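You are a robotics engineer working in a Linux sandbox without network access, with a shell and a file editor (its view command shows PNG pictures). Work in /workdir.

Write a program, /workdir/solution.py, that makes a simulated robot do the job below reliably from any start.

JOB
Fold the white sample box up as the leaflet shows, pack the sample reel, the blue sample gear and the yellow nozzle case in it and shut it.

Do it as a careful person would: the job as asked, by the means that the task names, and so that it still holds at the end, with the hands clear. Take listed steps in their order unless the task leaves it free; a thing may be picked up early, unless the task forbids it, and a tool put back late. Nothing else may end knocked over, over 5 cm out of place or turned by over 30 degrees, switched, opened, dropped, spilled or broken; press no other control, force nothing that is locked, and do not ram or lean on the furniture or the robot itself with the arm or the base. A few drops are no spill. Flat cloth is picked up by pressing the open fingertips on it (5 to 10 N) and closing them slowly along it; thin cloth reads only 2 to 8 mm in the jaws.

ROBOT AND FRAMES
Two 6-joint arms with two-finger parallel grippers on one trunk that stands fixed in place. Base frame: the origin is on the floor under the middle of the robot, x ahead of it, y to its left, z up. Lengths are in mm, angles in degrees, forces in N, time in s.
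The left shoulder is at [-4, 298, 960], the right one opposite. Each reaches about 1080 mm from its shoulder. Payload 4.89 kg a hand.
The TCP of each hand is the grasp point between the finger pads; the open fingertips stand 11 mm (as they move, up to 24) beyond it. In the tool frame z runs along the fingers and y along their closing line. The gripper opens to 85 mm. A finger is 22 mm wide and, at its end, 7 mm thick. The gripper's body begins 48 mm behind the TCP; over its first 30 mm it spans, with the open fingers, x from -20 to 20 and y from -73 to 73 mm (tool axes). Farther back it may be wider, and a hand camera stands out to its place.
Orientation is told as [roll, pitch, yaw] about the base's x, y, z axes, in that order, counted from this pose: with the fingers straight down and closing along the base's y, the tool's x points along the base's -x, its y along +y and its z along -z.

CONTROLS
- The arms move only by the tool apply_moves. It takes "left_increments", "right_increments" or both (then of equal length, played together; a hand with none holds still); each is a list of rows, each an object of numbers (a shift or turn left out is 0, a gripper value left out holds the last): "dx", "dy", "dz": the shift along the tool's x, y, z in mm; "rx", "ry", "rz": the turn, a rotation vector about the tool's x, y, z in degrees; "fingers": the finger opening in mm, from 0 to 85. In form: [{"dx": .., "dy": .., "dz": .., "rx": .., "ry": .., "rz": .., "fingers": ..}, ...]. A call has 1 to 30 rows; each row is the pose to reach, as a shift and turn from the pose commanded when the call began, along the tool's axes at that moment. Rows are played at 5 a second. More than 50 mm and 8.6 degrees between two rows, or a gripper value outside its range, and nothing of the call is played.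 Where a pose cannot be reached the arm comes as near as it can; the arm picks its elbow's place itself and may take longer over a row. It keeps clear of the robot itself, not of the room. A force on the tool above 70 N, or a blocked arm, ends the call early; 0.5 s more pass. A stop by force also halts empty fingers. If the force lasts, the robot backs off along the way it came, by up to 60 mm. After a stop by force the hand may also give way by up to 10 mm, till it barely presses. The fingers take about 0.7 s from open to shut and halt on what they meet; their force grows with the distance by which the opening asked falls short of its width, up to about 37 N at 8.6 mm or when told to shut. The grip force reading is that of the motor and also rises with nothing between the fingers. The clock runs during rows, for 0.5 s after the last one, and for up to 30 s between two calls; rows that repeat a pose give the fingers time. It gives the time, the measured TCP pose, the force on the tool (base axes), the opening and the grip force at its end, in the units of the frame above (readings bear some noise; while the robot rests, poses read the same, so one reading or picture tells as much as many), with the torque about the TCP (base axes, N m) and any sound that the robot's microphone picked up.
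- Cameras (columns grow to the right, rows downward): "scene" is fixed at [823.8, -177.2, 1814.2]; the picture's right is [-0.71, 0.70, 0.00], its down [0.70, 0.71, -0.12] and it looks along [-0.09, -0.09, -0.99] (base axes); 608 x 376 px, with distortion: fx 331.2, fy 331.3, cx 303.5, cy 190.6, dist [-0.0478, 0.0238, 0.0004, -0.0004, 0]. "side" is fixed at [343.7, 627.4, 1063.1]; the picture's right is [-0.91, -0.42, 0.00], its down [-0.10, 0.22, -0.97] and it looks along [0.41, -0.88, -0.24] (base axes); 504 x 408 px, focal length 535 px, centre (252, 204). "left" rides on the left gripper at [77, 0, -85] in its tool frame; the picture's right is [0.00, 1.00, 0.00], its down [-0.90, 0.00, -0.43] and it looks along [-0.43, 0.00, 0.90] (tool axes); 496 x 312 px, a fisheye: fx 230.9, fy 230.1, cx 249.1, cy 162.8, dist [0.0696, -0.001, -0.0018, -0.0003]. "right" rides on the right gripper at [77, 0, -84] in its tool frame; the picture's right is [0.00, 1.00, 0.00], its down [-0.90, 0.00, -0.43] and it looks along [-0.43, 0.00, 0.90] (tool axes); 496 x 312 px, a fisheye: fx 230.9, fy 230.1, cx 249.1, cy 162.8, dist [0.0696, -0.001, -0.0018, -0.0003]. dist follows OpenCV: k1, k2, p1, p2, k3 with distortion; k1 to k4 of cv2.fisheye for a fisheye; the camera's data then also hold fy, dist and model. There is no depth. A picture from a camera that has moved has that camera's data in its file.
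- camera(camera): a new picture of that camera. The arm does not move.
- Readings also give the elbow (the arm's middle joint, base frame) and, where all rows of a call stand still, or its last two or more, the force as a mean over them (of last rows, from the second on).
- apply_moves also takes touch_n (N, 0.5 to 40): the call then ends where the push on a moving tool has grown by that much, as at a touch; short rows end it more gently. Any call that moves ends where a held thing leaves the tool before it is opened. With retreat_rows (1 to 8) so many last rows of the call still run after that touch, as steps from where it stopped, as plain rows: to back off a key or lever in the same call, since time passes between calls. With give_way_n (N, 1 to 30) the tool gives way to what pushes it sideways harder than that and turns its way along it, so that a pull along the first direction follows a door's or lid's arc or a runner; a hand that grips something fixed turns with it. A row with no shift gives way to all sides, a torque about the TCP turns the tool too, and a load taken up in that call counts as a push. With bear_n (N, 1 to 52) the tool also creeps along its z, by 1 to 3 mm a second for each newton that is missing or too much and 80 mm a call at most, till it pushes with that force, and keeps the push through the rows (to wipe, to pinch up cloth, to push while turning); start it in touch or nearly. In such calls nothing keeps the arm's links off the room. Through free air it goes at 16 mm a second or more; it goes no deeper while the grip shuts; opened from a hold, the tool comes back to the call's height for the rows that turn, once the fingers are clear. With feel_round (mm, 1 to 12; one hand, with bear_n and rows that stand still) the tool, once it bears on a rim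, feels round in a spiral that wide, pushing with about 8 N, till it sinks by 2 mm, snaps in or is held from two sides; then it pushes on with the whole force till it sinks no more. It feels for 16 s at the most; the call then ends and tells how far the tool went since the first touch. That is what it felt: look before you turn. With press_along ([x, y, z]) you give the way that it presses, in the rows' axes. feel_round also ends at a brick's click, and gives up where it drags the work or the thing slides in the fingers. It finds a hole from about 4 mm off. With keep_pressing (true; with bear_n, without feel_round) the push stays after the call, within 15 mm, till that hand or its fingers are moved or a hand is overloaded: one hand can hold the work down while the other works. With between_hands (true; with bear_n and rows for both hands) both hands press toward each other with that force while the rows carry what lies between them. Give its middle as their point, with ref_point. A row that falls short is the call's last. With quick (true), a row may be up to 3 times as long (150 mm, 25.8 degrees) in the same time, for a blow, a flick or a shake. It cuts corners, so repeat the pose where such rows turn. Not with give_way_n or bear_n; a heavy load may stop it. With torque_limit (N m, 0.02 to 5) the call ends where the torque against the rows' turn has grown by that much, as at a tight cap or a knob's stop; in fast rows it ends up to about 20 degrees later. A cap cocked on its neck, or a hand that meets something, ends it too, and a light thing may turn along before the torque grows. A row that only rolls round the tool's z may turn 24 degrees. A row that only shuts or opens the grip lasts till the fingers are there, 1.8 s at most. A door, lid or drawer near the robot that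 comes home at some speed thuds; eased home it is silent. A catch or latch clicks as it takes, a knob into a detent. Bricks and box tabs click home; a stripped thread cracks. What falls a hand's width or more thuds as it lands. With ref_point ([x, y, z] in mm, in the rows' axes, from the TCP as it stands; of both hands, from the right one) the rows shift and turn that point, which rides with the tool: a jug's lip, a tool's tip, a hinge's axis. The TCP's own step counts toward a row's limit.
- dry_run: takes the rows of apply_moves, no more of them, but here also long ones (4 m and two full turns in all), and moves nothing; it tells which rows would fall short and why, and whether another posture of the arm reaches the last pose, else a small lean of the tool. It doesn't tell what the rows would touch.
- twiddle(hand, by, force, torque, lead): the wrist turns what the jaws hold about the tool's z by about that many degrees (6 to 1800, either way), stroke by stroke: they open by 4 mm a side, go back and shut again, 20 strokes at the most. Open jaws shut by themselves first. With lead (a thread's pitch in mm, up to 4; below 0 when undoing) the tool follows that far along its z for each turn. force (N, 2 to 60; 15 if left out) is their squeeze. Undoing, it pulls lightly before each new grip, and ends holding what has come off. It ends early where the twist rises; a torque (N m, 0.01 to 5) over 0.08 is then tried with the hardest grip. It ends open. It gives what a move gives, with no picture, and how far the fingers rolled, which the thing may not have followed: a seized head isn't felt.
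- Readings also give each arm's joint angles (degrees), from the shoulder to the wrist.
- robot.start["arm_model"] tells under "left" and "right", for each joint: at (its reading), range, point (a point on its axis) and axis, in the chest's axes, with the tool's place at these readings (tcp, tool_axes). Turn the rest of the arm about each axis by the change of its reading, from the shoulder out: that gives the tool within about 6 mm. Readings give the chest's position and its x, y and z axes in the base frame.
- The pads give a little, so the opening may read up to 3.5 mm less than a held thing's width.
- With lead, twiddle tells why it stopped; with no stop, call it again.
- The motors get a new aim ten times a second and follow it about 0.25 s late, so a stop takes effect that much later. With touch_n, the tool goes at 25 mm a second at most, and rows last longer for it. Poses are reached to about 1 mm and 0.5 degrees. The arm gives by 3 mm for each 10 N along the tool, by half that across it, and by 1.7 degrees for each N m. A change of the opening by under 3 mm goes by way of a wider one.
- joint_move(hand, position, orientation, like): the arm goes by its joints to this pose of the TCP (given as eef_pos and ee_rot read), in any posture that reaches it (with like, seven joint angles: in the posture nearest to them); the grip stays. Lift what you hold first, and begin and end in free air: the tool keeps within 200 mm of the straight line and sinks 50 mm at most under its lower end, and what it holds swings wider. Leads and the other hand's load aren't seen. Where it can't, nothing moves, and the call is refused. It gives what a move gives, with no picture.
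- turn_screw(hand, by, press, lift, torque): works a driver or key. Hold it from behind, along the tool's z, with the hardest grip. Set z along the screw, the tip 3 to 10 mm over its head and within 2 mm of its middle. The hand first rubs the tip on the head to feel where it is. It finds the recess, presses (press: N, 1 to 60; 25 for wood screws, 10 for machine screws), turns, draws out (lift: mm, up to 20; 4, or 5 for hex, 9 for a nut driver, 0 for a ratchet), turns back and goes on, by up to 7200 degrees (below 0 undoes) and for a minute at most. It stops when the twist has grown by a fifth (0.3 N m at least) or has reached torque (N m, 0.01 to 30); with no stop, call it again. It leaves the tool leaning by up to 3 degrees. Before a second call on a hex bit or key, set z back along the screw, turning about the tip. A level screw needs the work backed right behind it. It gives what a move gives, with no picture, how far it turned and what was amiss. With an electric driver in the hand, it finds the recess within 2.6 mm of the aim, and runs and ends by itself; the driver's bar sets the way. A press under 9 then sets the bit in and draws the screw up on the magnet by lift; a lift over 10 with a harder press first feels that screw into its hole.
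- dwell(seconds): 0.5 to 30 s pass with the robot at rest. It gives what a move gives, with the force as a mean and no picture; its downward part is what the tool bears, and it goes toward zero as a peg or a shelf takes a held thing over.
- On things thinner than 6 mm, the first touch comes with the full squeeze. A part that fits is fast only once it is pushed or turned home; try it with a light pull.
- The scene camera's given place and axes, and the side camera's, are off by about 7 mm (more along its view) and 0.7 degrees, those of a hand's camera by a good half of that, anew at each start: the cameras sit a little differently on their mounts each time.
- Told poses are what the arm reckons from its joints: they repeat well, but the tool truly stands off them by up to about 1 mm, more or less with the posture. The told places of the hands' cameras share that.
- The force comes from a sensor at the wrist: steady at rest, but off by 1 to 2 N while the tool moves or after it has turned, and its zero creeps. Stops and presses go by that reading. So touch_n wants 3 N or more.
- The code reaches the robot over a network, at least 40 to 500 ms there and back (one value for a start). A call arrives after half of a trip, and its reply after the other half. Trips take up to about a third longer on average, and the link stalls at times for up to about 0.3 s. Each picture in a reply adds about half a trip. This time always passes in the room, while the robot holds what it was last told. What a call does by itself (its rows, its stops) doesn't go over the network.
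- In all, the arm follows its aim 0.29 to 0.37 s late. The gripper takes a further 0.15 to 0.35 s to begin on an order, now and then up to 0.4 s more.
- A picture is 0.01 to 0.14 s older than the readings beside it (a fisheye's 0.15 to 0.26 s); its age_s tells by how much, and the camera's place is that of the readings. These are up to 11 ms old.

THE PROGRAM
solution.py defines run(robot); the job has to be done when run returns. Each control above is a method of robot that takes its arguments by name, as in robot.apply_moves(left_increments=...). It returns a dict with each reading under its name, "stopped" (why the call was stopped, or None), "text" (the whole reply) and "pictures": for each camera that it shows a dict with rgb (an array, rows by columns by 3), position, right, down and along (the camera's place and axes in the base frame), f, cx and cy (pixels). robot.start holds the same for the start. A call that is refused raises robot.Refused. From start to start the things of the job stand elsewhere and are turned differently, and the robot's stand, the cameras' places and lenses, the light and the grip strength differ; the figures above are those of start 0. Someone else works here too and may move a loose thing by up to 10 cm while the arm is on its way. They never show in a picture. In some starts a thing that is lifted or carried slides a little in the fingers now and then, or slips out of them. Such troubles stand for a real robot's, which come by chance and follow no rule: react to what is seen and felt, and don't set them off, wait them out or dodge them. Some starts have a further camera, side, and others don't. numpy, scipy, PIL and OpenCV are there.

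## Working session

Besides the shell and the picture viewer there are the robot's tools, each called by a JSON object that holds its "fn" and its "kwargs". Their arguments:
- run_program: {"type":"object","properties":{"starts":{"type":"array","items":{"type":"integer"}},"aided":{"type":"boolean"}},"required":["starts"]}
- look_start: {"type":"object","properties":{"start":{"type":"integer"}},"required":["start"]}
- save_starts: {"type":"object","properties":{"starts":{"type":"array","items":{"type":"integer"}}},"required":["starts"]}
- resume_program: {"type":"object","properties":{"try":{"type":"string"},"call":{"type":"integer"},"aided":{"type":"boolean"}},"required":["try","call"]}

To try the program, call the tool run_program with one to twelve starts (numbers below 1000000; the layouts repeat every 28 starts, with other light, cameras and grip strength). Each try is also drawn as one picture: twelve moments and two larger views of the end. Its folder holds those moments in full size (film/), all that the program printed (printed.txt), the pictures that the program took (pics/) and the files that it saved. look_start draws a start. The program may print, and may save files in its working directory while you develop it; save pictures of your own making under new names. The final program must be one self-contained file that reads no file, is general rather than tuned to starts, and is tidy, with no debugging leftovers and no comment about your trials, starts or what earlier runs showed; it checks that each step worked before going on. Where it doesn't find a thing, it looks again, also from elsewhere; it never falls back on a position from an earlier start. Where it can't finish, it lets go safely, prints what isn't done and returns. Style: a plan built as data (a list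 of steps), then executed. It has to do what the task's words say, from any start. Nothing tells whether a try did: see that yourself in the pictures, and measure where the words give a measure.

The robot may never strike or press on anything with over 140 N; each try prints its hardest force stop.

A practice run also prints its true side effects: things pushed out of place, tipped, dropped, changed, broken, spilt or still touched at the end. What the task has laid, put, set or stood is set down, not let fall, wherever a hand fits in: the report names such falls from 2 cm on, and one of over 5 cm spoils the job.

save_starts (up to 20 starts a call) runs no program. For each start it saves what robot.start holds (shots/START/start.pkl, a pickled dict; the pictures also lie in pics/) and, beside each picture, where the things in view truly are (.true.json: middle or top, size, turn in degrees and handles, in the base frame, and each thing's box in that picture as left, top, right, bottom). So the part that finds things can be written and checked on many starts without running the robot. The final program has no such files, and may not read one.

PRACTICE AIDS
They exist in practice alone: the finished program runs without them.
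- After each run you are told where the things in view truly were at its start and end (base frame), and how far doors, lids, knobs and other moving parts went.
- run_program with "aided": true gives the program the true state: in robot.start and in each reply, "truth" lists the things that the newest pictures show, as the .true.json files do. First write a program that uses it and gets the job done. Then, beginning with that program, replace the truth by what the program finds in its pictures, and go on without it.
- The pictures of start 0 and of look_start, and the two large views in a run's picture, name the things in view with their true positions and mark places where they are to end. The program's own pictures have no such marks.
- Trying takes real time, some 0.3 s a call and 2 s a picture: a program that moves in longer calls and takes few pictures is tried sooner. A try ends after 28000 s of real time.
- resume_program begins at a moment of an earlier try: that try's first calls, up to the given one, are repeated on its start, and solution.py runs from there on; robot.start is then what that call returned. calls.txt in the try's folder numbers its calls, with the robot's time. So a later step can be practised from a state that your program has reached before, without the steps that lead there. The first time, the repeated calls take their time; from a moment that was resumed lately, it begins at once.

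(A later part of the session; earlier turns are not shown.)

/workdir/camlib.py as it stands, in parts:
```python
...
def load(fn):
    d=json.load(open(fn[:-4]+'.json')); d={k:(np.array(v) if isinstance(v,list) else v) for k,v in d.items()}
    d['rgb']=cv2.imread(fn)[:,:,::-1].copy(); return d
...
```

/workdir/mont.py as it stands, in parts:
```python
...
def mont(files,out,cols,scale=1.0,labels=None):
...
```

```bash
cd /workdir; sh() { sed -e 's/t=[0-9.]* //' -e 's/LS=.*RB=[0-9]* //' | grep -v '^box' | cut -c1-210; }; grep -A18 '^\[47\]' runs/025_*/log.txt | sh | head -14; echo == 028;  cat runs/028_*/log.txt | sh | grep -v '^{' | awk 'NR>=4 && NR<=42' | sed -e 's/FW=90 WT=8[0-9] IW=9[0-9]//'; echo == 029; cat runs/029_*/log.txt | sh | sed -e 's/FW=90 WT=8[0-9] IW=9[0-9]//'
```

```text
[47]  L [60.6, 79.6, 109.9] F[1.7, 2.9, 1.5] w0.0 R [-38.6, -68.1, 26.4] F[-3.5, -4.0, -0.1] w6.5 | FW=90 WT=54 IW=125 [646.0, -19.0, 741.0] 3.0 0
[48]  L [27.6, -66.0, 70.0] F[1.2, 2.4, 1.6] w0.0 R [-39.9, -67.9, 26.5] F[-3.2, -3.8, 0.7] w5.9 | FW=90 WT=55 IW=125 [646.0, -19.0, 741.0] 3.0 0
CLEAR touch 8 [-15. -67. 151.]
[49] touch L [27.8, -66.3, 58.2] F[0.7, -0.5, 0.6] w0.0 R [-39.9, -67.4, 26.4] F[-3.2, -3.9, 0.0] w5.9 | FW=90 WT=55 IW=124 [646.0, -19.0, 741.0] 3.0 0 stopped in row 1 (left hand): TOUCH's line, as far along a
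[50] hold L [28.0, -66.6, 55.5] F[-6.0, 2.2, 25.2] w0.0 R [-39.7, -68.0, 26.3] F[-0.6, -6.0, 0.2] w6.8 | FW=90 WT=84 IW=97 BW=-1 [646.0, -19.0, 742.0] 3.0 1
[51]  L [28.5, -66.9, 55.3] F[-5.9, 3.0, 27.5] w0.0 R [-39.3, -67.9, 26.0] F[1.1, -5.6, 0.1] w6.8 | FW=90 WT=88 IW=93 BW=-1 [647.0, -19.0, 742.0] 3.0 1 heard: click, click
[52]  L [28.9, -68.0, 55.1] F[-4.4, 1.4, 27.0] w0.0 R [-39.0, -68.2, 26.0] F[-3.5, -4.3, 0.0] w16.5 | FW=90 WT=88 IW=92 BW=-2 [647.0, -19.0, 743.0] 3.0 1
[53] dwell L [29.5, -67.8, 55.3] F[-2.9, 0.6, 26.3] w0.0 R [-38.9, -68.2, 26.0] F[-3.8, -4.8, 0.4] w16.5 | FW=90 WT=88 IW=92 BW=-2 [648.0, -19.0, 742.0] 3.0 1
[54]  L [27.9, -66.3, 75.8] F[0.2, -1.4, -0.6] w0.0 R [-38.2, -68.1, 25.5] F[-3.0, -3.8, -0.8] w16.5 | FW=90 WT=87 IW=92 [648.0, -19.0, 741.0] 3.0 0
[55]  L [27.8, -66.3, 100.5] F[0.8, -0.6, -0.2] w0.0 R [-38.3, -68.1, 25.7] F[-3.7, -4.3, -0.3] w16.5 | FW=90 WT=87 IW=92 [648.0, -19.0, 741.0] 3.0 0
[56]  L [60.4, 120.2, 111.2] F[-0.4, -2.9, -1.4] w0.0 R [-38.3, -67.9, 25.8] F[-3.3, -4.0, 0.5] w16.5 | FW=90 WT=87 IW=92 [648.0, -19.0, 741.0] 3.0 0
[57]  L [0.6, 329.7, 111.9] F[0.7, -3.3, -1.1] w0.0 R [-38.3, -68.0, 25.6] F[-3.0, -3.4, 0.4] w16.5 | FW=90 WT=87 IW=92 [648.0, -19.0, 741.0] 3.0 0
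[58]  L [0.9, 329.8, 111.7] F[1.2, -3.5, -0.8] w0.0 R [-39.9, -67.9, 60.8] F[-3.1, -3.9, 0.4] w16.5 | FW=90 WT=87 IW=92 [648.0, -19.0, 741.0] 3.0 0
[59]  L [0.9, 329.6, 111.7] F[0.5, -2.6, -1.3] w0.0 R [-39.7, -67.7, 110.1] F[-3.4, -4.1, -0.1] w16.5 | FW=90 WT=87 IW=92 [648.0, -19.0, 741.0] 3.0 0
== 028
D 41
E1 58
[59]  L [2.1, 225.3, 59.8] F[-1.2, 3.9, 0.7] w0.0 R [-30.4, -369.1, 106.5] F[-2.8, -3.7, 2.1] w80.5 | WT=85 BW=40 LID=1 LW=93 RW=94 FL=60 [648.0, -18.0, 741.0] 3.0 0
[60]  L [2.1, 225.6, 59.7] F[-1.2, 3.0, 0.6] w0.0 R [-30.4, -369.6, 0.2] F[-2.8, -3.3, 1.6] w80.5 | FW=90 BW=40 LID=1 LW=93 RW=94 FL=60 [648.0, -18.0, 741.0] 3.0 0
[61]  L [2.0, 225.5, 59.7] F[-1.0, 3.7, 0.2] w0.0 R [-30.2, -369.3, 0.4] F[-3.2, -3.5, 1.8] w54.0 | FW=90 BW=40 LID=1 LW=93 RW=94 FL=60 [648.0, -18.0, 741.0] 3.0 0
[62]  L [2.1, 225.4, 59.7] F[-1.0, 3.9, -0.1] w0.0 R [-30.7, -369.2, 96.9] F[-2.5, -3.7, 1.8] w54.0 | WT=85 BW=40 LID=1 LW=93 RW=94 FL=60 [648.0, -18.0, 741.0] 3.0 0
[63]  L [2.0, 225.6, 59.8] F[-0.9, 4.5, 0.7] w0.0 R [-0.9, 15.0, 96.2] F[-2.6, -3.9, 1.4] w54.0 |  LID=1 LW=93 RW=94 FL=60 [648.0, -18.0, 741.0] 3.0 0
[64]  L [2.1, 225.3, 59.8] F[-0.1, 4.0, 0.9] w0.0 R [-0.5, 15.1, 10.1] F[-3.2, -3.7, 0.6] w54.0 |  BW=40 LID=1 FL=60 [648.0, -18.0, 741.0] 3.0 0
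[65] dwell L [2.1, 225.3, 59.8] F[-0.8, 3.4, 0.8] w0.0 R [-0.6, 15.1, 10.3] F[-2.4, -3.8, 0.6] w54.0 |  BW=40 LID=1 FL=60 [648.0, -18.0, 741.0] 3.0 0
[66]  L [2.1, 225.3, 59.8] F[-0.9, 4.0, 0.3] w0.0 R [-0.5, 15.0, 1.9] F[-0.2, 0.3, 0.4] w54.0 |  BW=40 LID=1 FL=60 [648.0, -18.0, 741.0] 3.0 0 stopped in row 5 (right hand): TOUCH's line, as fa
[67]  L [2.1, 225.3, 59.8] F[-1.2, 3.7, 0.8] w0.0 R [-0.3, 15.1, 3.0] F[-0.1, 0.3, 0.0] w64.5 |  BW=40 LID=1 FL=60 [648.0, -18.0, 741.0] 3.0 0
[68]  L [2.1, 225.3, 59.8] F[-1.0, 3.7, 0.9] w0.0 R [-0.3, 15.1, 3.0] F[-0.1, 0.5, -0.3] w64.5 |  BW=40 LID=1 FL=60 [648.0, -18.0, 741.0] 3.0 0
[69]  L [2.1, 225.2, 59.7] F[-1.7, 3.5, 0.7] w0.0 R [-1.3, 14.8, 102.5] F[-0.6, -0.3, -0.3] w64.5 |  LID=1 LW=93 RW=94 FL=60 [648.0, -18.0, 741.0] 3.0 0
[70] dwell L [2.1, 225.2, 59.8] F[-1.7, 4.1, 0.8] w0.0 R [-1.3, 14.8, 102.7] F[-0.8, -0.6, 0.3] w64.5 |  LID=1 LW=93 RW=94 FL=60 [648.0, -18.0, 741.0] 3.0 0
[71]  L [2.1, 225.2, 59.8] F[-0.8, 3.8, 1.2] w0.0 R [76.5, -274.5, 104.9] F[-0.4, 0.2, 1.4] w80.5 | RF=90 LB=86 RB=86  BW=40 LID=1 LW=93 RW=94 FL=60 [648.0, -18.0, 741.0] 3.0 0
[72]  L [2.1, 225.3, 59.8] F[-0.4, 4.3, 0.2] w0.0 R [75.9, -274.0, -1.2] F[-0.8, -0.6, 0.6] w80.5 | RF=90 LB=86 RB=86  BW=40 LID=1 LW=93 RW=94 FL=60 [648.0, -18.0, 741.0] 3.0 0
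[73]  L [2.1, 225.3, 59.8] F[-0.6, 3.7, 0.4] w0.0 R [75.8, -274.0, -0.8] F[-0.5, -0.5, 0.6] w47.5 | RF=90 LB=86 RB=86  BW=40 LID=1 LW=93 RW=94 FL=60 [648.0, -18.0, 741.0] 3.0 0
[74]  L [2.1, 225.2, 59.8] F[-1.9, 4.5, 0.7] w0.0 R [76.0, -273.8, 94.9] F[-0.4, 0.4, -0.4] w47.5 | RF=90 LB=86 RB=86  BW=40 LID=1 LW=93 RW=94 FL=60 [648.0, -18.0, 741.0] 3.0 0
[75]  L [2.0, 225.3, 59.8] F[-1.3, 3.9, -0.1] w0.0 R [-41.7, -18.3, 94.9] F[-0.7, -0.3, 0.4] w47.5 | LS=89 LF=90 RF=90 LB=86  LID=1 LW=93 RW=94 FL=60 [648.0, -18.0, 741.0] 3.0 0
[76]  L [2.0, 225.3, 59.8] F[-1.6, 3.7, 0.5] w0.0 R [-41.6, -18.1, 9.3] F[-0.4, 0.0, 0.9] w47.5 | LS=89 LF=90 RF=90 LB=86  BW=40 LID=1 RW=94 FL=60 [648.0, -18.0, 741.0] 3.0 0
[77] dwell L [2.1, 225.3, 59.8] F[-1.5, 3.5, 0.1] w0.0 R [-41.6, -18.1, 9.6] F[-0.3, -0.1, 0.8] w47.5 | LS=89 LF=90 RF=90 LB=86  BW=40 LID=1 RW=94 FL=60 [648.0, -18.0, 741.0] 3.0 0
[78]  L [2.1, 225.3, 59.8] F[-0.9, 3.8, -0.1] w0.0 R [-41.5, -18.0, 8.4] F[-0.8, -0.3, 0.6] w47.5 | LS=89 LF=90 RF=90 LB=86  BW=40 LID=1 RW=94 FL=60 [648.0, -18.0, 741.0] 3.0 0 stopped in row 2
[79]  L [2.1, 225.3, 59.8] F[-0.7, 3.5, 0.0] w0.0 R [-41.5, -18.3, 9.4] F[0.0, 0.3, 0.1] w58.1 | LS=89 LF=90 RF=90 LB=86  BW=39 LID=0 RW=94 FL=60 [648.0, -19.0, 741.0] 3.0 0
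[80]  L [2.1, 225.3, 59.8] F[-1.1, 4.0, 0.1] w0.0 R [-41.5, -18.3, 9.4] F[-0.5, -0.2, 0.2] w58.1 | LS=89 LF=90 RF=90 LB=86  BW=39 LID=0 RW=94 FL=60 [648.0, -19.0, 741.0] 3.0 0
[81]  L [2.1, 225.2, 59.7] F[-1.4, 3.7, 0.8] w0.0 R [-42.1, -18.6, 109.8] F[-0.0, -0.1, -0.1] w58.1 | LS=89 LF=90 RF=90 LB=86  LID=0 LW=93 RW=94 FL=60 [648.0, -19.0, 741.0] 3.0 0
[82] dwell L [2.1, 225.2, 59.8] F[-1.8, 4.3, 0.3] w0.0 R [-42.1, -18.4, 109.7] F[0.3, -0.0, -0.2] w58.1 | LS=89 LF=90 RF=90 LB=86  LID=0 LW=93 RW=94 FL=60 [648.0, -19.0, 741.0] 3.0 0
[83]  L [2.1, 225.3, 59.8] F[-0.9, 3.7, 1.2] w0.0 R [-111.8, -392.2, 106.1] F[-1.2, -1.1, 0.0] w79.9 | IW=94 BW=39 LID=0 LW=93 RW=94 FL=60 [648.0, -19.0, 741.0] 3.0 0
[84]  L [2.1, 225.3, 59.9] F[-1.5, 3.7, 1.3] w0.0 R [-110.3, -391.0, 2.9] F[-2.4, 2.6, 9.9] w81.5 | IW=94 BW=39 LID=0 LW=93 RW=94 FL=60 [648.0, -19.0, 741.0] 3.0 0
[85]  L [1.9, 225.2, 60.0] F[-1.8, 4.0, 0.4] w0.0 R [-110.4, -392.7, 4.4] F[-2.9, -2.0, 11.9] w22.7 | IW=94 BW=39 LID=0 LW=93 RW=94 FL=60 [648.0, -19.0, 741.0] 3.0 0
[86]  L [2.1, 225.1, 59.8] F[-1.2, 3.8, 1.0] w0.0 R [-110.9, -392.2, 96.3] F[-1.0, -1.1, -0.4] w0.0 | IW=94 BW=39 LID=0 LW=93 RW=94 FL=60 [648.0, -19.0, 741.0] 3.0 0
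[87]  L [2.0, 225.3, 60.0] F[-1.6, 3.8, 1.0] w0.0 R [45.5, -16.2, 96.5] F[-0.1, 0.2, -0.4] w0.0 | RS=89 LF=90 RF=90 RB=86  LID=0 LW=93 RW=94 FL=60 [648.0, -19.0, 741.0] 3.0 0
[88]  L [2.0, 225.4, 60.1] F[-1.9, 4.1, 1.6] w0.0 R [44.9, -16.6, 10.6] F[-1.1, 0.4, 0.6] w0.0 | RS=89 LF=90 RF=90 RB=86  BW=39 LID=0 RW=94 FL=60 [648.0, -19.0, 741.0] 3.0 0
[89] dwell L [2.0, 225.4, 60.0] F[-1.4, 4.0, 1.2] w0.0 R [44.9, -16.7, 10.5] F[-0.2, 0.3, 0.4] w0.0 | RS=89 LF=90 RF=90 RB=86  BW=39 LID=0 RW=94 FL=60 [648.0, -19.0, 741.0] 3.0 0
[90]  L [2.0, 225.4, 60.0] F[-1.3, 4.2, 1.2] w0.0 R [45.0, -16.3, 0.0] F[0.1, -0.7, 0.4] w0.0 | RS=89 LF=90 RF=90 RB=86  BW=39 LID=0 RW=94 FL=60 [648.0, -19.0, 741.0] 3.0 0 stopped in row 5 (ri
[91]  L [2.0, 225.3, 60.0] F[-1.2, 4.3, 0.9] w0.0 R [45.6, -15.1, 1.2] F[-0.4, -1.1, -0.8] w32.7 | RS=89 LF=90 RF=90 RB=86  BW=39 LID=0 RW=94 FL=60 [648.0, -19.0, 741.0] 3.0 0
[92]  L [2.0, 225.4, 60.0] F[-1.7, 4.3, 0.3] w0.0 R [45.6, -15.1, 1.2] F[-0.6, -0.6, -0.6] w32.7 | RS=89 LF=90 RF=90 RB=86  BW=39 LID=0 RW=94 FL=60 [648.0, -19.0, 741.0] 3.0 0
[93]  L [2.0, 225.3, 59.9] F[-1.7, 3.8, 0.5] w0.0 R [44.7, -15.7, 100.6] F[0.5, -0.6, -1.0] w32.7 | RS=89 LF=90 RF=90 RB=86  LID=0 LW=93 RW=94 FL=60 [648.0, -19.0, 741.0] 3.0 0
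[94] dwell L [2.0, 225.3, 60.0] F[-1.7, 3.8, 0.2] w0.0 R [44.7, -15.6, 100.5] F[0.1, -0.0, -0.7] w32.7 | RS=89 LF=90 RF=90 RB=86  LID=0 LW=93 RW=94 FL=60 [648.0, -19.0, 741.0] 3.0 0
[95] pic L [2.0, 225.3, 60.0] F[-1.7, 3.8, 0.2] w0.0 R [44.7, -15.6, 100.5] F[0.1, -0.0, -0.7] w32.7 | RS=89 LF=90 RF=90 RB=86  LID=0 LW=93 RW=94 FL=60 [648.0, -19.0, 741.0] 3.0 0
== 029
[1]  L [1.6, 226.5, 59.9] F[-1.7, 4.0, 0.9] w0.0 R [0.3, -106.9, 92.2] F[4.1, 3.3, -2.7] w0.0 |  BW=39 LID=0 LW=93 RW=94 FL=60 [648.0, -19.0, 741.0] 3.0 0
[2]  L [1.5, 226.5, 59.9] F[-0.6, 3.8, 1.0] w0.0 R [-0.0, -96.6, 37.6] F[3.0, 2.9, -2.5] w0.0 |  BW=39 LID=0 LW=93 RW=94 FL=60 [648.0, -19.0, 741.0] 3.0 0
[3]  L [1.6, 226.5, 59.9] F[-0.7, 4.2, 0.8] w0.0 R [0.3, -76.6, 37.2] F[3.6, 2.7, -3.0] w0.0 |  BW=39 LID=0 LW=93 RW=94 FL=60 [648.0, -18.0, 741.0] 3.0 0
[4]  L [0.5, 85.9, 157.0] F[-1.5, 4.8, 0.6] w0.0 R [0.6, -76.4, 37.0] F[3.1, 3.7, -3.1] w0.0 |  BW=84 LID=5 LW=93 RW=94 FL=60 [648.0, -18.0, 741.0] 3.0 0
[5]  L [-0.9, 86.9, 63.2] F[-0.3, 4.9, 0.4] w0.0 R [0.7, -76.5, 37.0] F[3.6, 2.8, -2.3] w0.0 | RS=89 LB=89 RB=89  BW=83 LID=3 LW=93 RW=94 FL=60 [648.0, -18.0, 741.0] 3.0 0
[6]  L [-0.7, 79.3, 63.1] F[-0.8, 6.2, 0.3] w0.0 R [0.7, -76.4, 37.0] F[3.7, 2.4, -2.4] w0.0 | RS=89 LB=90 RB=90  BW=89 LID=3 LW=93 RW=94 FL=60 [648.0, -18.0, 741.0] 3.0 0
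[7] pic L [-0.7, 79.3, 63.1] F[-0.8, 6.2, 0.3] w0.0 R [0.7, -76.4, 37.0] F[3.7, 2.4, -2.4] w0.0 | RS=89 LB=90 RB=90  BW=89 LID=3 LW=93 RW=94 FL=60 [648.0, -18.0, 741.0] 3.0 0
[8]  L [-0.8, 75.5, 63.7] F[-0.3, 7.9, 0.9] w0.0 R [0.7, -77.1, 37.0] F[3.1, 0.2, -3.2] w0.0 | RS=89 LB=90 RB=90  BW=90 LID=8 LW=93 RW=94 FL=60 [648.0, -19.0, 741.0] 3.0 0
[9]  L [-1.0, 72.2, 62.6] F[-0.3, 9.0, 1.4] w0.0 R [0.6, -77.8, 36.9] F[3.3, -0.2, -2.8] w0.0 |  BW=90 LID=18 LW=93 RW=94 [648.0, -20.0, 741.0] 3.0 0
[10]  L [-1.0, 67.9, 60.5] F[-0.3, 8.5, 3.6] w0.0 R [0.6, -77.7, 37.0] F[3.1, -0.5, -2.8] w0.0 | RS=89 LB=90 RB=90  BW=90 LID=35 LW=93 RW=94 FL=60 [648.0, -20.0, 741.0] 3.0 0
[11]  L [-0.8, 65.7, 59.1] F[-0.1, 6.8, 4.9] w0.0 R [0.6, -77.7, 37.0] F[3.1, 0.2, -2.6] w0.0 | RS=89 LB=90 RB=90  BW=90 LID=44 LW=93 RW=94 FL=60 [648.0, -20.0, 741.0] 3.0 0
[12] hold L [-0.1, 65.3, 56.1] F[-3.1, 7.3, 19.1] w0.0 R [0.5, -77.2, 37.2] F[3.9, 1.5, -2.7] w0.0 | RS=89 LB=90 RB=90  BW=90 LID=54 LW=93 RW=94 FL=60 [648.0, -19.0, 741.0] 3.0 0
[13] dwell L [0.4, 65.6, 55.9] F[-1.6, 7.6, 18.1] w0.0 R [0.3, -77.2, 36.9] F[3.9, 1.3, -2.9] w0.0 | RS=89 LB=90 RB=90  BW=90 LID=54 LW=93 RW=94 FL=60 [648.0, -19.0, 741.0] 3.0 0
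[14] pic L [0.4, 65.6, 55.9] F[-1.6, 7.6, 18.1] w0.0 R [0.3, -77.2, 36.9] F[3.9, 1.3, -2.9] w0.0 | RS=89 LB=90 RB=90  BW=90 LID=54 LW=93 RW=94 FL=60 [648.0, -19.0, 741.0] 3.0 0
[15]  L [0.5, 65.6, 55.8] F[-1.3, 7.6, 18.7] w0.0 R [0.0, -117.0, 41.7] F[2.7, 3.9, -2.6] w0.0 | RS=89 LB=90 RB=90  BW=90 LID=54 LW=93 RW=94 FL=60 [648.0, -19.0, 741.0] 3.0 0
[16]  L [0.5, 65.5, 55.5] F[-1.2, 6.9, 18.6] w0.0 R [-0.1, -84.4, 139.2] F[3.8, 3.5, -1.9] w0.0 | FW=90 WT=85 BW=90 LID=54 LW=93 RW=94 FL=60 [649.0, -20.0, 741.0] 3.0 0
[17] e36f62 L [0.6, 65.3, 55.5] F[-0.8, 6.2, 18.3] w0.0 R [0.5, -73.6, 116.3] F[3.5, 3.9, -1.9] w0.0 | RS=89 LB=90 RB=90  BW=90 LID=54 LW=93 RW=94 FL=60 [649.0, -20.0, 741.0] 3.0 0
[18] e34f72 L [0.6, 65.2, 55.6] F[-0.3, 5.9, 18.8] w0.0 R [0.2, -73.5, 107.5] F[3.0, 3.4, -1.6] w0.0 | RS=89 LB=90 RB=90  BW=90 LID=56 LW=93 RW=94 FL=69 [649.0, -20.0, 741.0] 3.0 0
[19] e32f82 L [0.6, 65.1, 55.6] F[-0.4, 5.7, 18.7] w0.0 R [0.4, -71.6, 99.2] F[4.0, 3.2, -1.5] w0.0 | RS=89 LB=90 RB=90  BW=90 LID=58 LW=93 RW=94 FL=82 [649.0, -20.0, 741.0] 3.0 0
[20] e30f92 L [0.7, 65.5, 55.2] F[-1.0, 6.1, 17.8] w0.0 R [0.5, -69.5, 92.3] F[3.4, 2.3, -0.9] w0.0 | RS=89 LB=90 RB=90  BW=90 LID=59 LW=93 RW=94 FL=92 [649.0, -20.0, 741.0] 3.0 0
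[21] e28f102 L [0.6, 65.5, 55.1] F[-0.4, 6.2, 17.6] w0.0 R [0.7, -66.2, 86.0] F[4.1, 2.6, -1.0] w0.0 | RS=89 LB=90 RB=90  BW=90 LID=61 LW=93 RW=94 FL=103 [649.0, -20.0, 741.0] 3.0 0
[22] e26f110 L [0.7, 65.5, 55.0] F[-0.9, 6.4, 17.2] w0.0 R [0.4, -63.5, 80.6] F[3.1, 1.9, -1.7] w0.0 | RS=89 LB=90 RB=90  BW=90 LID=63 LW=93 RW=94 FL=113 [649.0, -20.0, 741.0] 3.0 0
[23] pic L [0.7, 65.5, 55.0] F[-0.9, 6.4, 17.2] w0.0 R [0.4, -63.5, 80.6] F[3.1, 1.9, -1.7] w0.0 | RS=89 LB=90 RB=90  BW=90 LID=63 LW=93 RW=94 FL=113 [649.0, -20.0, 741.0] 3.0 0
[24] e24f110 L [0.7, 65.5, 55.0] F[-0.8, 6.4, 17.4] w0.0 R [0.7, -64.8, 76.1] F[2.8, 2.5, -0.9] w0.0 | RS=89 LB=90 RB=90  BW=90 LID=65 LW=93 RW=94 FL=112 [649.0, -20.0, 741.0] 3.0 0
[25] e20f106 L [0.6, 65.5, 54.9] F[-0.0, 6.0, 16.7] w0.0 R [0.4, -68.3, 67.4] F[3.5, 3.2, -1.8] w0.0 | RS=89 LB=90 RB=90  BW=90 LID=69 LW=93 RW=94 FL=108 [649.0, -20.0, 741.0] 3.0 0
[26] e16f102 L [0.6, 65.7, 54.8] F[-0.4, 7.0, 16.1] w0.0 R [0.8, -70.5, 59.1] F[2.6, 2.6, -1.0] w0.0 | RS=89 LB=90 RB=90  BW=90 LID=73 LW=93 RW=94 FL=105 [649.0, -20.0, 741.0] 3.0 0
[27] e13f98 L [0.5, 65.5, 54.7] F[1.3, 8.1, 18.7] w0.0 R [0.7, -72.9, 52.5] F[2.8, 2.7, -0.4] w0.0 | RS=89 LB=90 RB=90  BW=90 LID=76 LW=93 RW=94 FL=102 [649.0, -21.0, 741.0] 3.0 0
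[28] pic L [0.5, 65.5, 54.7] F[1.3, 8.1, 18.7] w0.0 R [0.7, -72.9, 52.5] F[2.8, 2.7, -0.4] w0.0 | RS=89 LB=90 RB=90  BW=90 LID=76 LW=93 RW=94 FL=102 [649.0, -21.0, 741.0] 3.0 0
[29]  L [0.2, 65.1, 54.8] F[0.4, 7.2, 17.3] w0.0 R [0.3, -35.4, 121.4] F[3.6, 3.6, -1.7] w0.0 | RS=89 LB=90 RB=90  BW=90 LID=75 LW=93 RW=94 FL=99 [648.0, -21.0, 741.0] 3.0 0
[30] pic L [0.2, 65.1, 54.8] F[0.4, 7.2, 17.3] w0.0 R [0.3, -35.4, 121.4] F[3.6, 3.6, -1.7] w0.0 | RS=89 LB=90 RB=90  BW=90 LID=75 LW=93 RW=94 FL=99 [648.0, -21.0, 741.0] 3.0 0
[31]  L [0.1, 65.0, 54.4] F[0.3, 6.2, 17.8] w0.0 R [0.3, -41.2, 60.2] F[2.7, 4.4, -0.8] w0.0 | RS=89 LB=90 RB=90  BW=90 LID=86 LW=93 RW=94 FL=94 [648.0, -21.0, 741.0] 3.0 0
[32] touch L [0.1, 64.9, 54.2] F[0.3, 6.3, 16.1] w0.0 R [0.6, -40.7, 48.6] F[0.6, -0.9, 0.6] w0.0 | RS=89 LB=90 RB=90  BW=90 LID=92 LW=93 RW=94 FL=88 [648.0, -22.0, 741.0] 3.0 0 stopped in row 
[33] hold L [0.2, 64.9, 54.2] F[-0.8, 6.4, 17.9] w0.0 R [0.6, -40.7, 48.2] F[-1.2, -2.0, 7.9] w0.0 | RS=89 LB=90 RB=90  BW=90 LID=92 LW=93 RW=94 FL=88 [648.0, -22.0, 741.0] 3.0 0
[34] dwell L [0.3, 64.9, 54.1] F[-0.3, 6.5, 17.8] w0.0 R [0.7, -40.7, 48.2] F[-0.8, -2.5, 7.9] w0.0 | RS=89 LB=90 RB=90  BW=90 LID=92 LW=93 RW=94 FL=88 [648.0, -22.0, 741.0] 3.0 0
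[35]  L [-1.3, 65.0, 80.7] F[-0.8, 3.8, 0.8] w0.0 R [0.7, -40.4, 48.2] F[-1.2, -0.8, 7.8] w0.0 | RS=89 LB=90 RB=90  BW=90 LID=93 LW=93 RW=94 FL=88 [648.0, -22.0, 741.0] 3.0 0
[36]  L [-0.8, 65.6, 150.7] F[-0.7, 5.0, 0.4] w0.0 R [0.7, -40.3, 48.2] F[-1.6, -0.7, 7.8] w0.0 |  BW=90 LID=93 LW=93 RW=94 FL=87 [648.0, -22.0, 741.0] 3.0 0
[37]  L [-0.5, 65.5, 150.4] F[-0.5, 4.2, 0.2] w0.0 R [1.2, -41.3, 78.6] F[0.7, -1.0, -0.9] w0.0 |  BW=90 LID=93 LW=93 RW=94 FL=87 [648.0, -22.0, 741.0] 3.0 0
[38]  L [-0.4, 65.5, 150.4] F[-0.5, 5.0, 0.8] w0.0 R [1.1, -41.2, 150.5] F[0.8, -0.2, -0.6] w0.0 | RS=89 LB=90 RB=90  BW=90 LID=93 LW=93 RW=94 FL=87 [648.0, -22.0, 741.0] 3.0 0
[39] dwell L [-0.6, 65.5, 150.5] F[-1.1, 4.4, 1.0] w0.0 R [1.1, -41.2, 150.8] F[0.6, -0.3, 0.0] w0.0 | RS=89 LB=90 RB=90  BW=90 LID=93 LW=93 RW=94 FL=87 [648.0, -22.0, 741.0] 3.0 0
[40] pic L [-0.6, 65.5, 150.5] F[-1.1, 4.4, 1.0] w0.0 R [1.1, -41.2, 150.8] F[0.6, -0.3, 0.0] w0.0 | RS=89 LB=90 RB=90  BW=90 LID=93 LW=93 RW=94 FL=87 [648.0, -22.0, 741.0] 3.0 0
[41] dwell L [-0.6, 65.5, 150.5] F[-1.0, 4.9, 1.5] w0.0 R [1.1, -41.2, 150.8] F[0.0, 0.0, 0.0] w0.0 | RS=89 LB=90 RB=90  BW=90 LID=93 LW=93 RW=94 FL=87 [648.0, -22.0, 741.0] 3.0 0
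```

```bash
cd /workdir; cat mont.py | head -30; python -c "
import glob,cv2
from mont import mont
ims=[cv2.imread(glob.glob(f'shots/{s}/pics/*scene.png')[0]) for s in (0,1,4,8,12,21,27,17,5)]
mont(ims,'v/a.png',3,0.85,[str(s) for s in (0,1,4,8,12,21,27,17,5)])
"; python - <<'E'
import json,glob,pickle
for s in range(28):
    T={}
    for f in glob.glob(f'/workdir/shots/{s}/pics/*.true.json'): T.update({t['name']:t for t in json.load(open(f))['things']})
    d=pickle.load(open(f'/workdir/shots/{s}/start.pkl','rb'))
    o=[]
    for n in T:
        if n.startswith('white sample box ') : continue
        t=T[n]; c=t.get('centre') or t.get('top'); o.append(f"{n.split()[-1][:5]}({c[0]:.0f},{c[1]:.0f};{t.get('yaw')})")
    print(s,*o,'L',[round(v) for v in d['left_eef_pos']],'R',[round(v) for v in d['right_eef_pos']])
E
```

```text
import sys,cv2,numpy as np
def mont(files,out,cols,scale=1.0,labels=None):
    ims=[cv2.imread(f) if isinstance(f,str) else f for f in files]
    ims=[cv2.resize(i,None,fx=scale,fy=scale,interpolation=cv2.INTER_CUBIC if scale>1 else cv2.INTER_AREA) for i in ims]
    h=max(i.shape[0] for i in ims);w=max(i.shape[1] for i in ims)
    rows=(len(ims)+cols-1)//cols
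    M=np.zeros((rows*h,cols*w,3),np.uint8)
    for k,i in enumerate(ims):
        i=i.copy()
        lab=labels[k] if labels else (files[k][-26:] if isinstance(files[k],str) else str(k))
        cv2.putText(i,lab,(3,14),0,0.45,(0,255,255),1)
        M[k//cols*h:k//cols*h+i.shape[0],k%cols*w:k%cols*w+i.shape[1]]=i
    cv2.imwrite(out,M)
if __name__=='__main__':
    mont(sys.argv[4:],sys.argv[1],int(sys.argv[2]),float(sys.argv[3]))
0 box(754,-116;-15.0) reel(952,-486;25.0) gear(769,-385;1.0) case(662,-515;68.0) L [626, -26, 994] R [553, -569, 1011]
1 box(617,-129;-1.0) reel(731,-285;51.0) gear(712,-389;128.0) case(574,-248;-42.0) L [560, 17, 1041] R [471, -439, 1010]
2 box(767,-145;14.0) reel(628,-406;54.0) gear(758,-446;117.0) case(930,-309;179.0) L [559, 30, 1057] R [550, -426, 983]
3 box(751,-21;0.0) reel(830,-321;108.0) gear(833,-453;-34.0) case(681,-349;3.0) L [558, 58, 1038] R [412, -380, 1057]
4 box(715,-31;0.0) reel(645,-273;44.0) gear(653,-363;-143.0) case(777,-313;-64.0) L [642, 84, 1013] R [444, -341, 1058]
5 box(598,-60;-29.0) reel(887,-350;20.0) gear(582,-373;-59.0) case(803,-314;52.0) L [620, 98, 1041] R [412, -380, 1026]
6 box(657,-94;-17.0) reel(835,-221;43.0) gear(707,-461;139.0) case(595,-351;80.0) L [560, 26, 1063] R [490, -463, 1039]
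7 box(638,-203;5.0) reel(776,-510;31.0) gear(680,-468;139.0) case(569,-452;-85.0) L [560, -24, 1004] R [384, -572, 1015]
8 box(622,62;-163.0) reel(577,-367;-25.0) gear(733,-313;-6.0) case(805,-290;-121.0) L [553, 94, 1050] R [422, -368, 1056]
9 box(731,-24;38.0) reel(808,-445;159.0) gear(757,-269;-147.0) case(722,-352;175.0) L [552, 100, 995] R [540, -487, 1018]
10 box(529,-54;-26.0) reel(465,-275;99.0) gear(697,-252;129.0) case(592,-370;-80.0) L [555, 78, 1058] R [406, -386, 1022]
11 box(690,-83;25.0) reel(769,-286;-27.0) gear(593,-385;121.0) case(669,-333;70.0) L [607, -8, 1008] R [483, -355, 1071]
12 box(642,-18;4.0) reel(638,-388;19.0) gear(738,-288;-67.0) case(559,-415;78.0) L [558, 50, 1042] R [442, -345, 1018]
13 box(716,22;-25.0) reel(779,-300;-14.0) gear(805,-451;-107.0) case(594,-267;-76.0) L [555, 72, 1034] R [420, -371, 1079]
14 box(762,-26;-2.0) reel(791,-405;31.0) gear(653,-257;86.0) case(894,-229;139.0) L [554, 82, 1050] R [432, -356, 1060]
15 box(727,-42;-16.0) reel(772,-371;-22.0) gear(845,-455;-10.0) case(754,-490;60.0) L [550, 107, 1016] R [406, -387, 1007]
16 box(587,29;-12.0) reel(532,-205;134.0) gear(670,-217;-23.0) case(538,-295;113.0) L [541, 147, 1006] R [445, -341, 1006]
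17 box(840,-56;13.0) reel(748,-330;-119.0) gear(861,-301;156.0) case(791,-517;-153.0) L [559, 43, 1078] R [597, -537, 991]
18 box(595,-104;5.0) reel(519,-365;-106.0) gear(706,-430;-11.0) case(443,-364;-114.0) leafl(856,-19;-92.0) L [560, -17, 1071] R [366, -425, 991]
19 box(579,38;7.0) reel(651,-262;148.0) gear(535,-208;54.0) case(645,-388;154.0) L [607, 142, 1005] R [445, -341, 1032]
20 box(751,-145;-39.0) reel(948,-385;8.0) gear(853,-378;173.0) case(773,-437;-34.0) L [641, 88, 987] R [440, -405, 1028]
21 box(801,49;165.0) reel(725,-369;-109.0) gear(637,-309;-54.0) case(626,-403;-46.0) L [552, 95, 1052] R [524, -387, 1066]
22 box(597,-5;-31.0) reel(685,-415;-56.0) gear(613,-248;91.0) case(775,-181;11.0) L [593, 96, 987] R [600, -385, 1022]
23 box(676,-134;18.0) reel(598,-359;-122.0) gear(439,-247;81.0) case(530,-455;-135.0) L [559, 40, 1049] R [501, -476, 1075]
24 box(794,-13;-27.0) reel(845,-372;-20.0) gear(810,-244;142.0) case(751,-412;83.0) L [557, 65, 1022] R [569, -489, 993]
25 box(565,-65;1.0) reel(756,-215;164.0) gear(714,-330;165.0) case(643,-399;-61.0) L [560, 1, 1020] R [444, -459, 1060]
26 box(727,52;16.0) reel(822,-246;12.0) gear(595,-231;168.0) case(709,-267;-134.0) L [539, 156, 1003] R [669, -431, 988]
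27 box(725,-83;4.0) reel(993,-263;63.0) gear(847,-302;148.0) case(621,-404;83.0) L [641, 86, 974] R [491, -435, 989]
```

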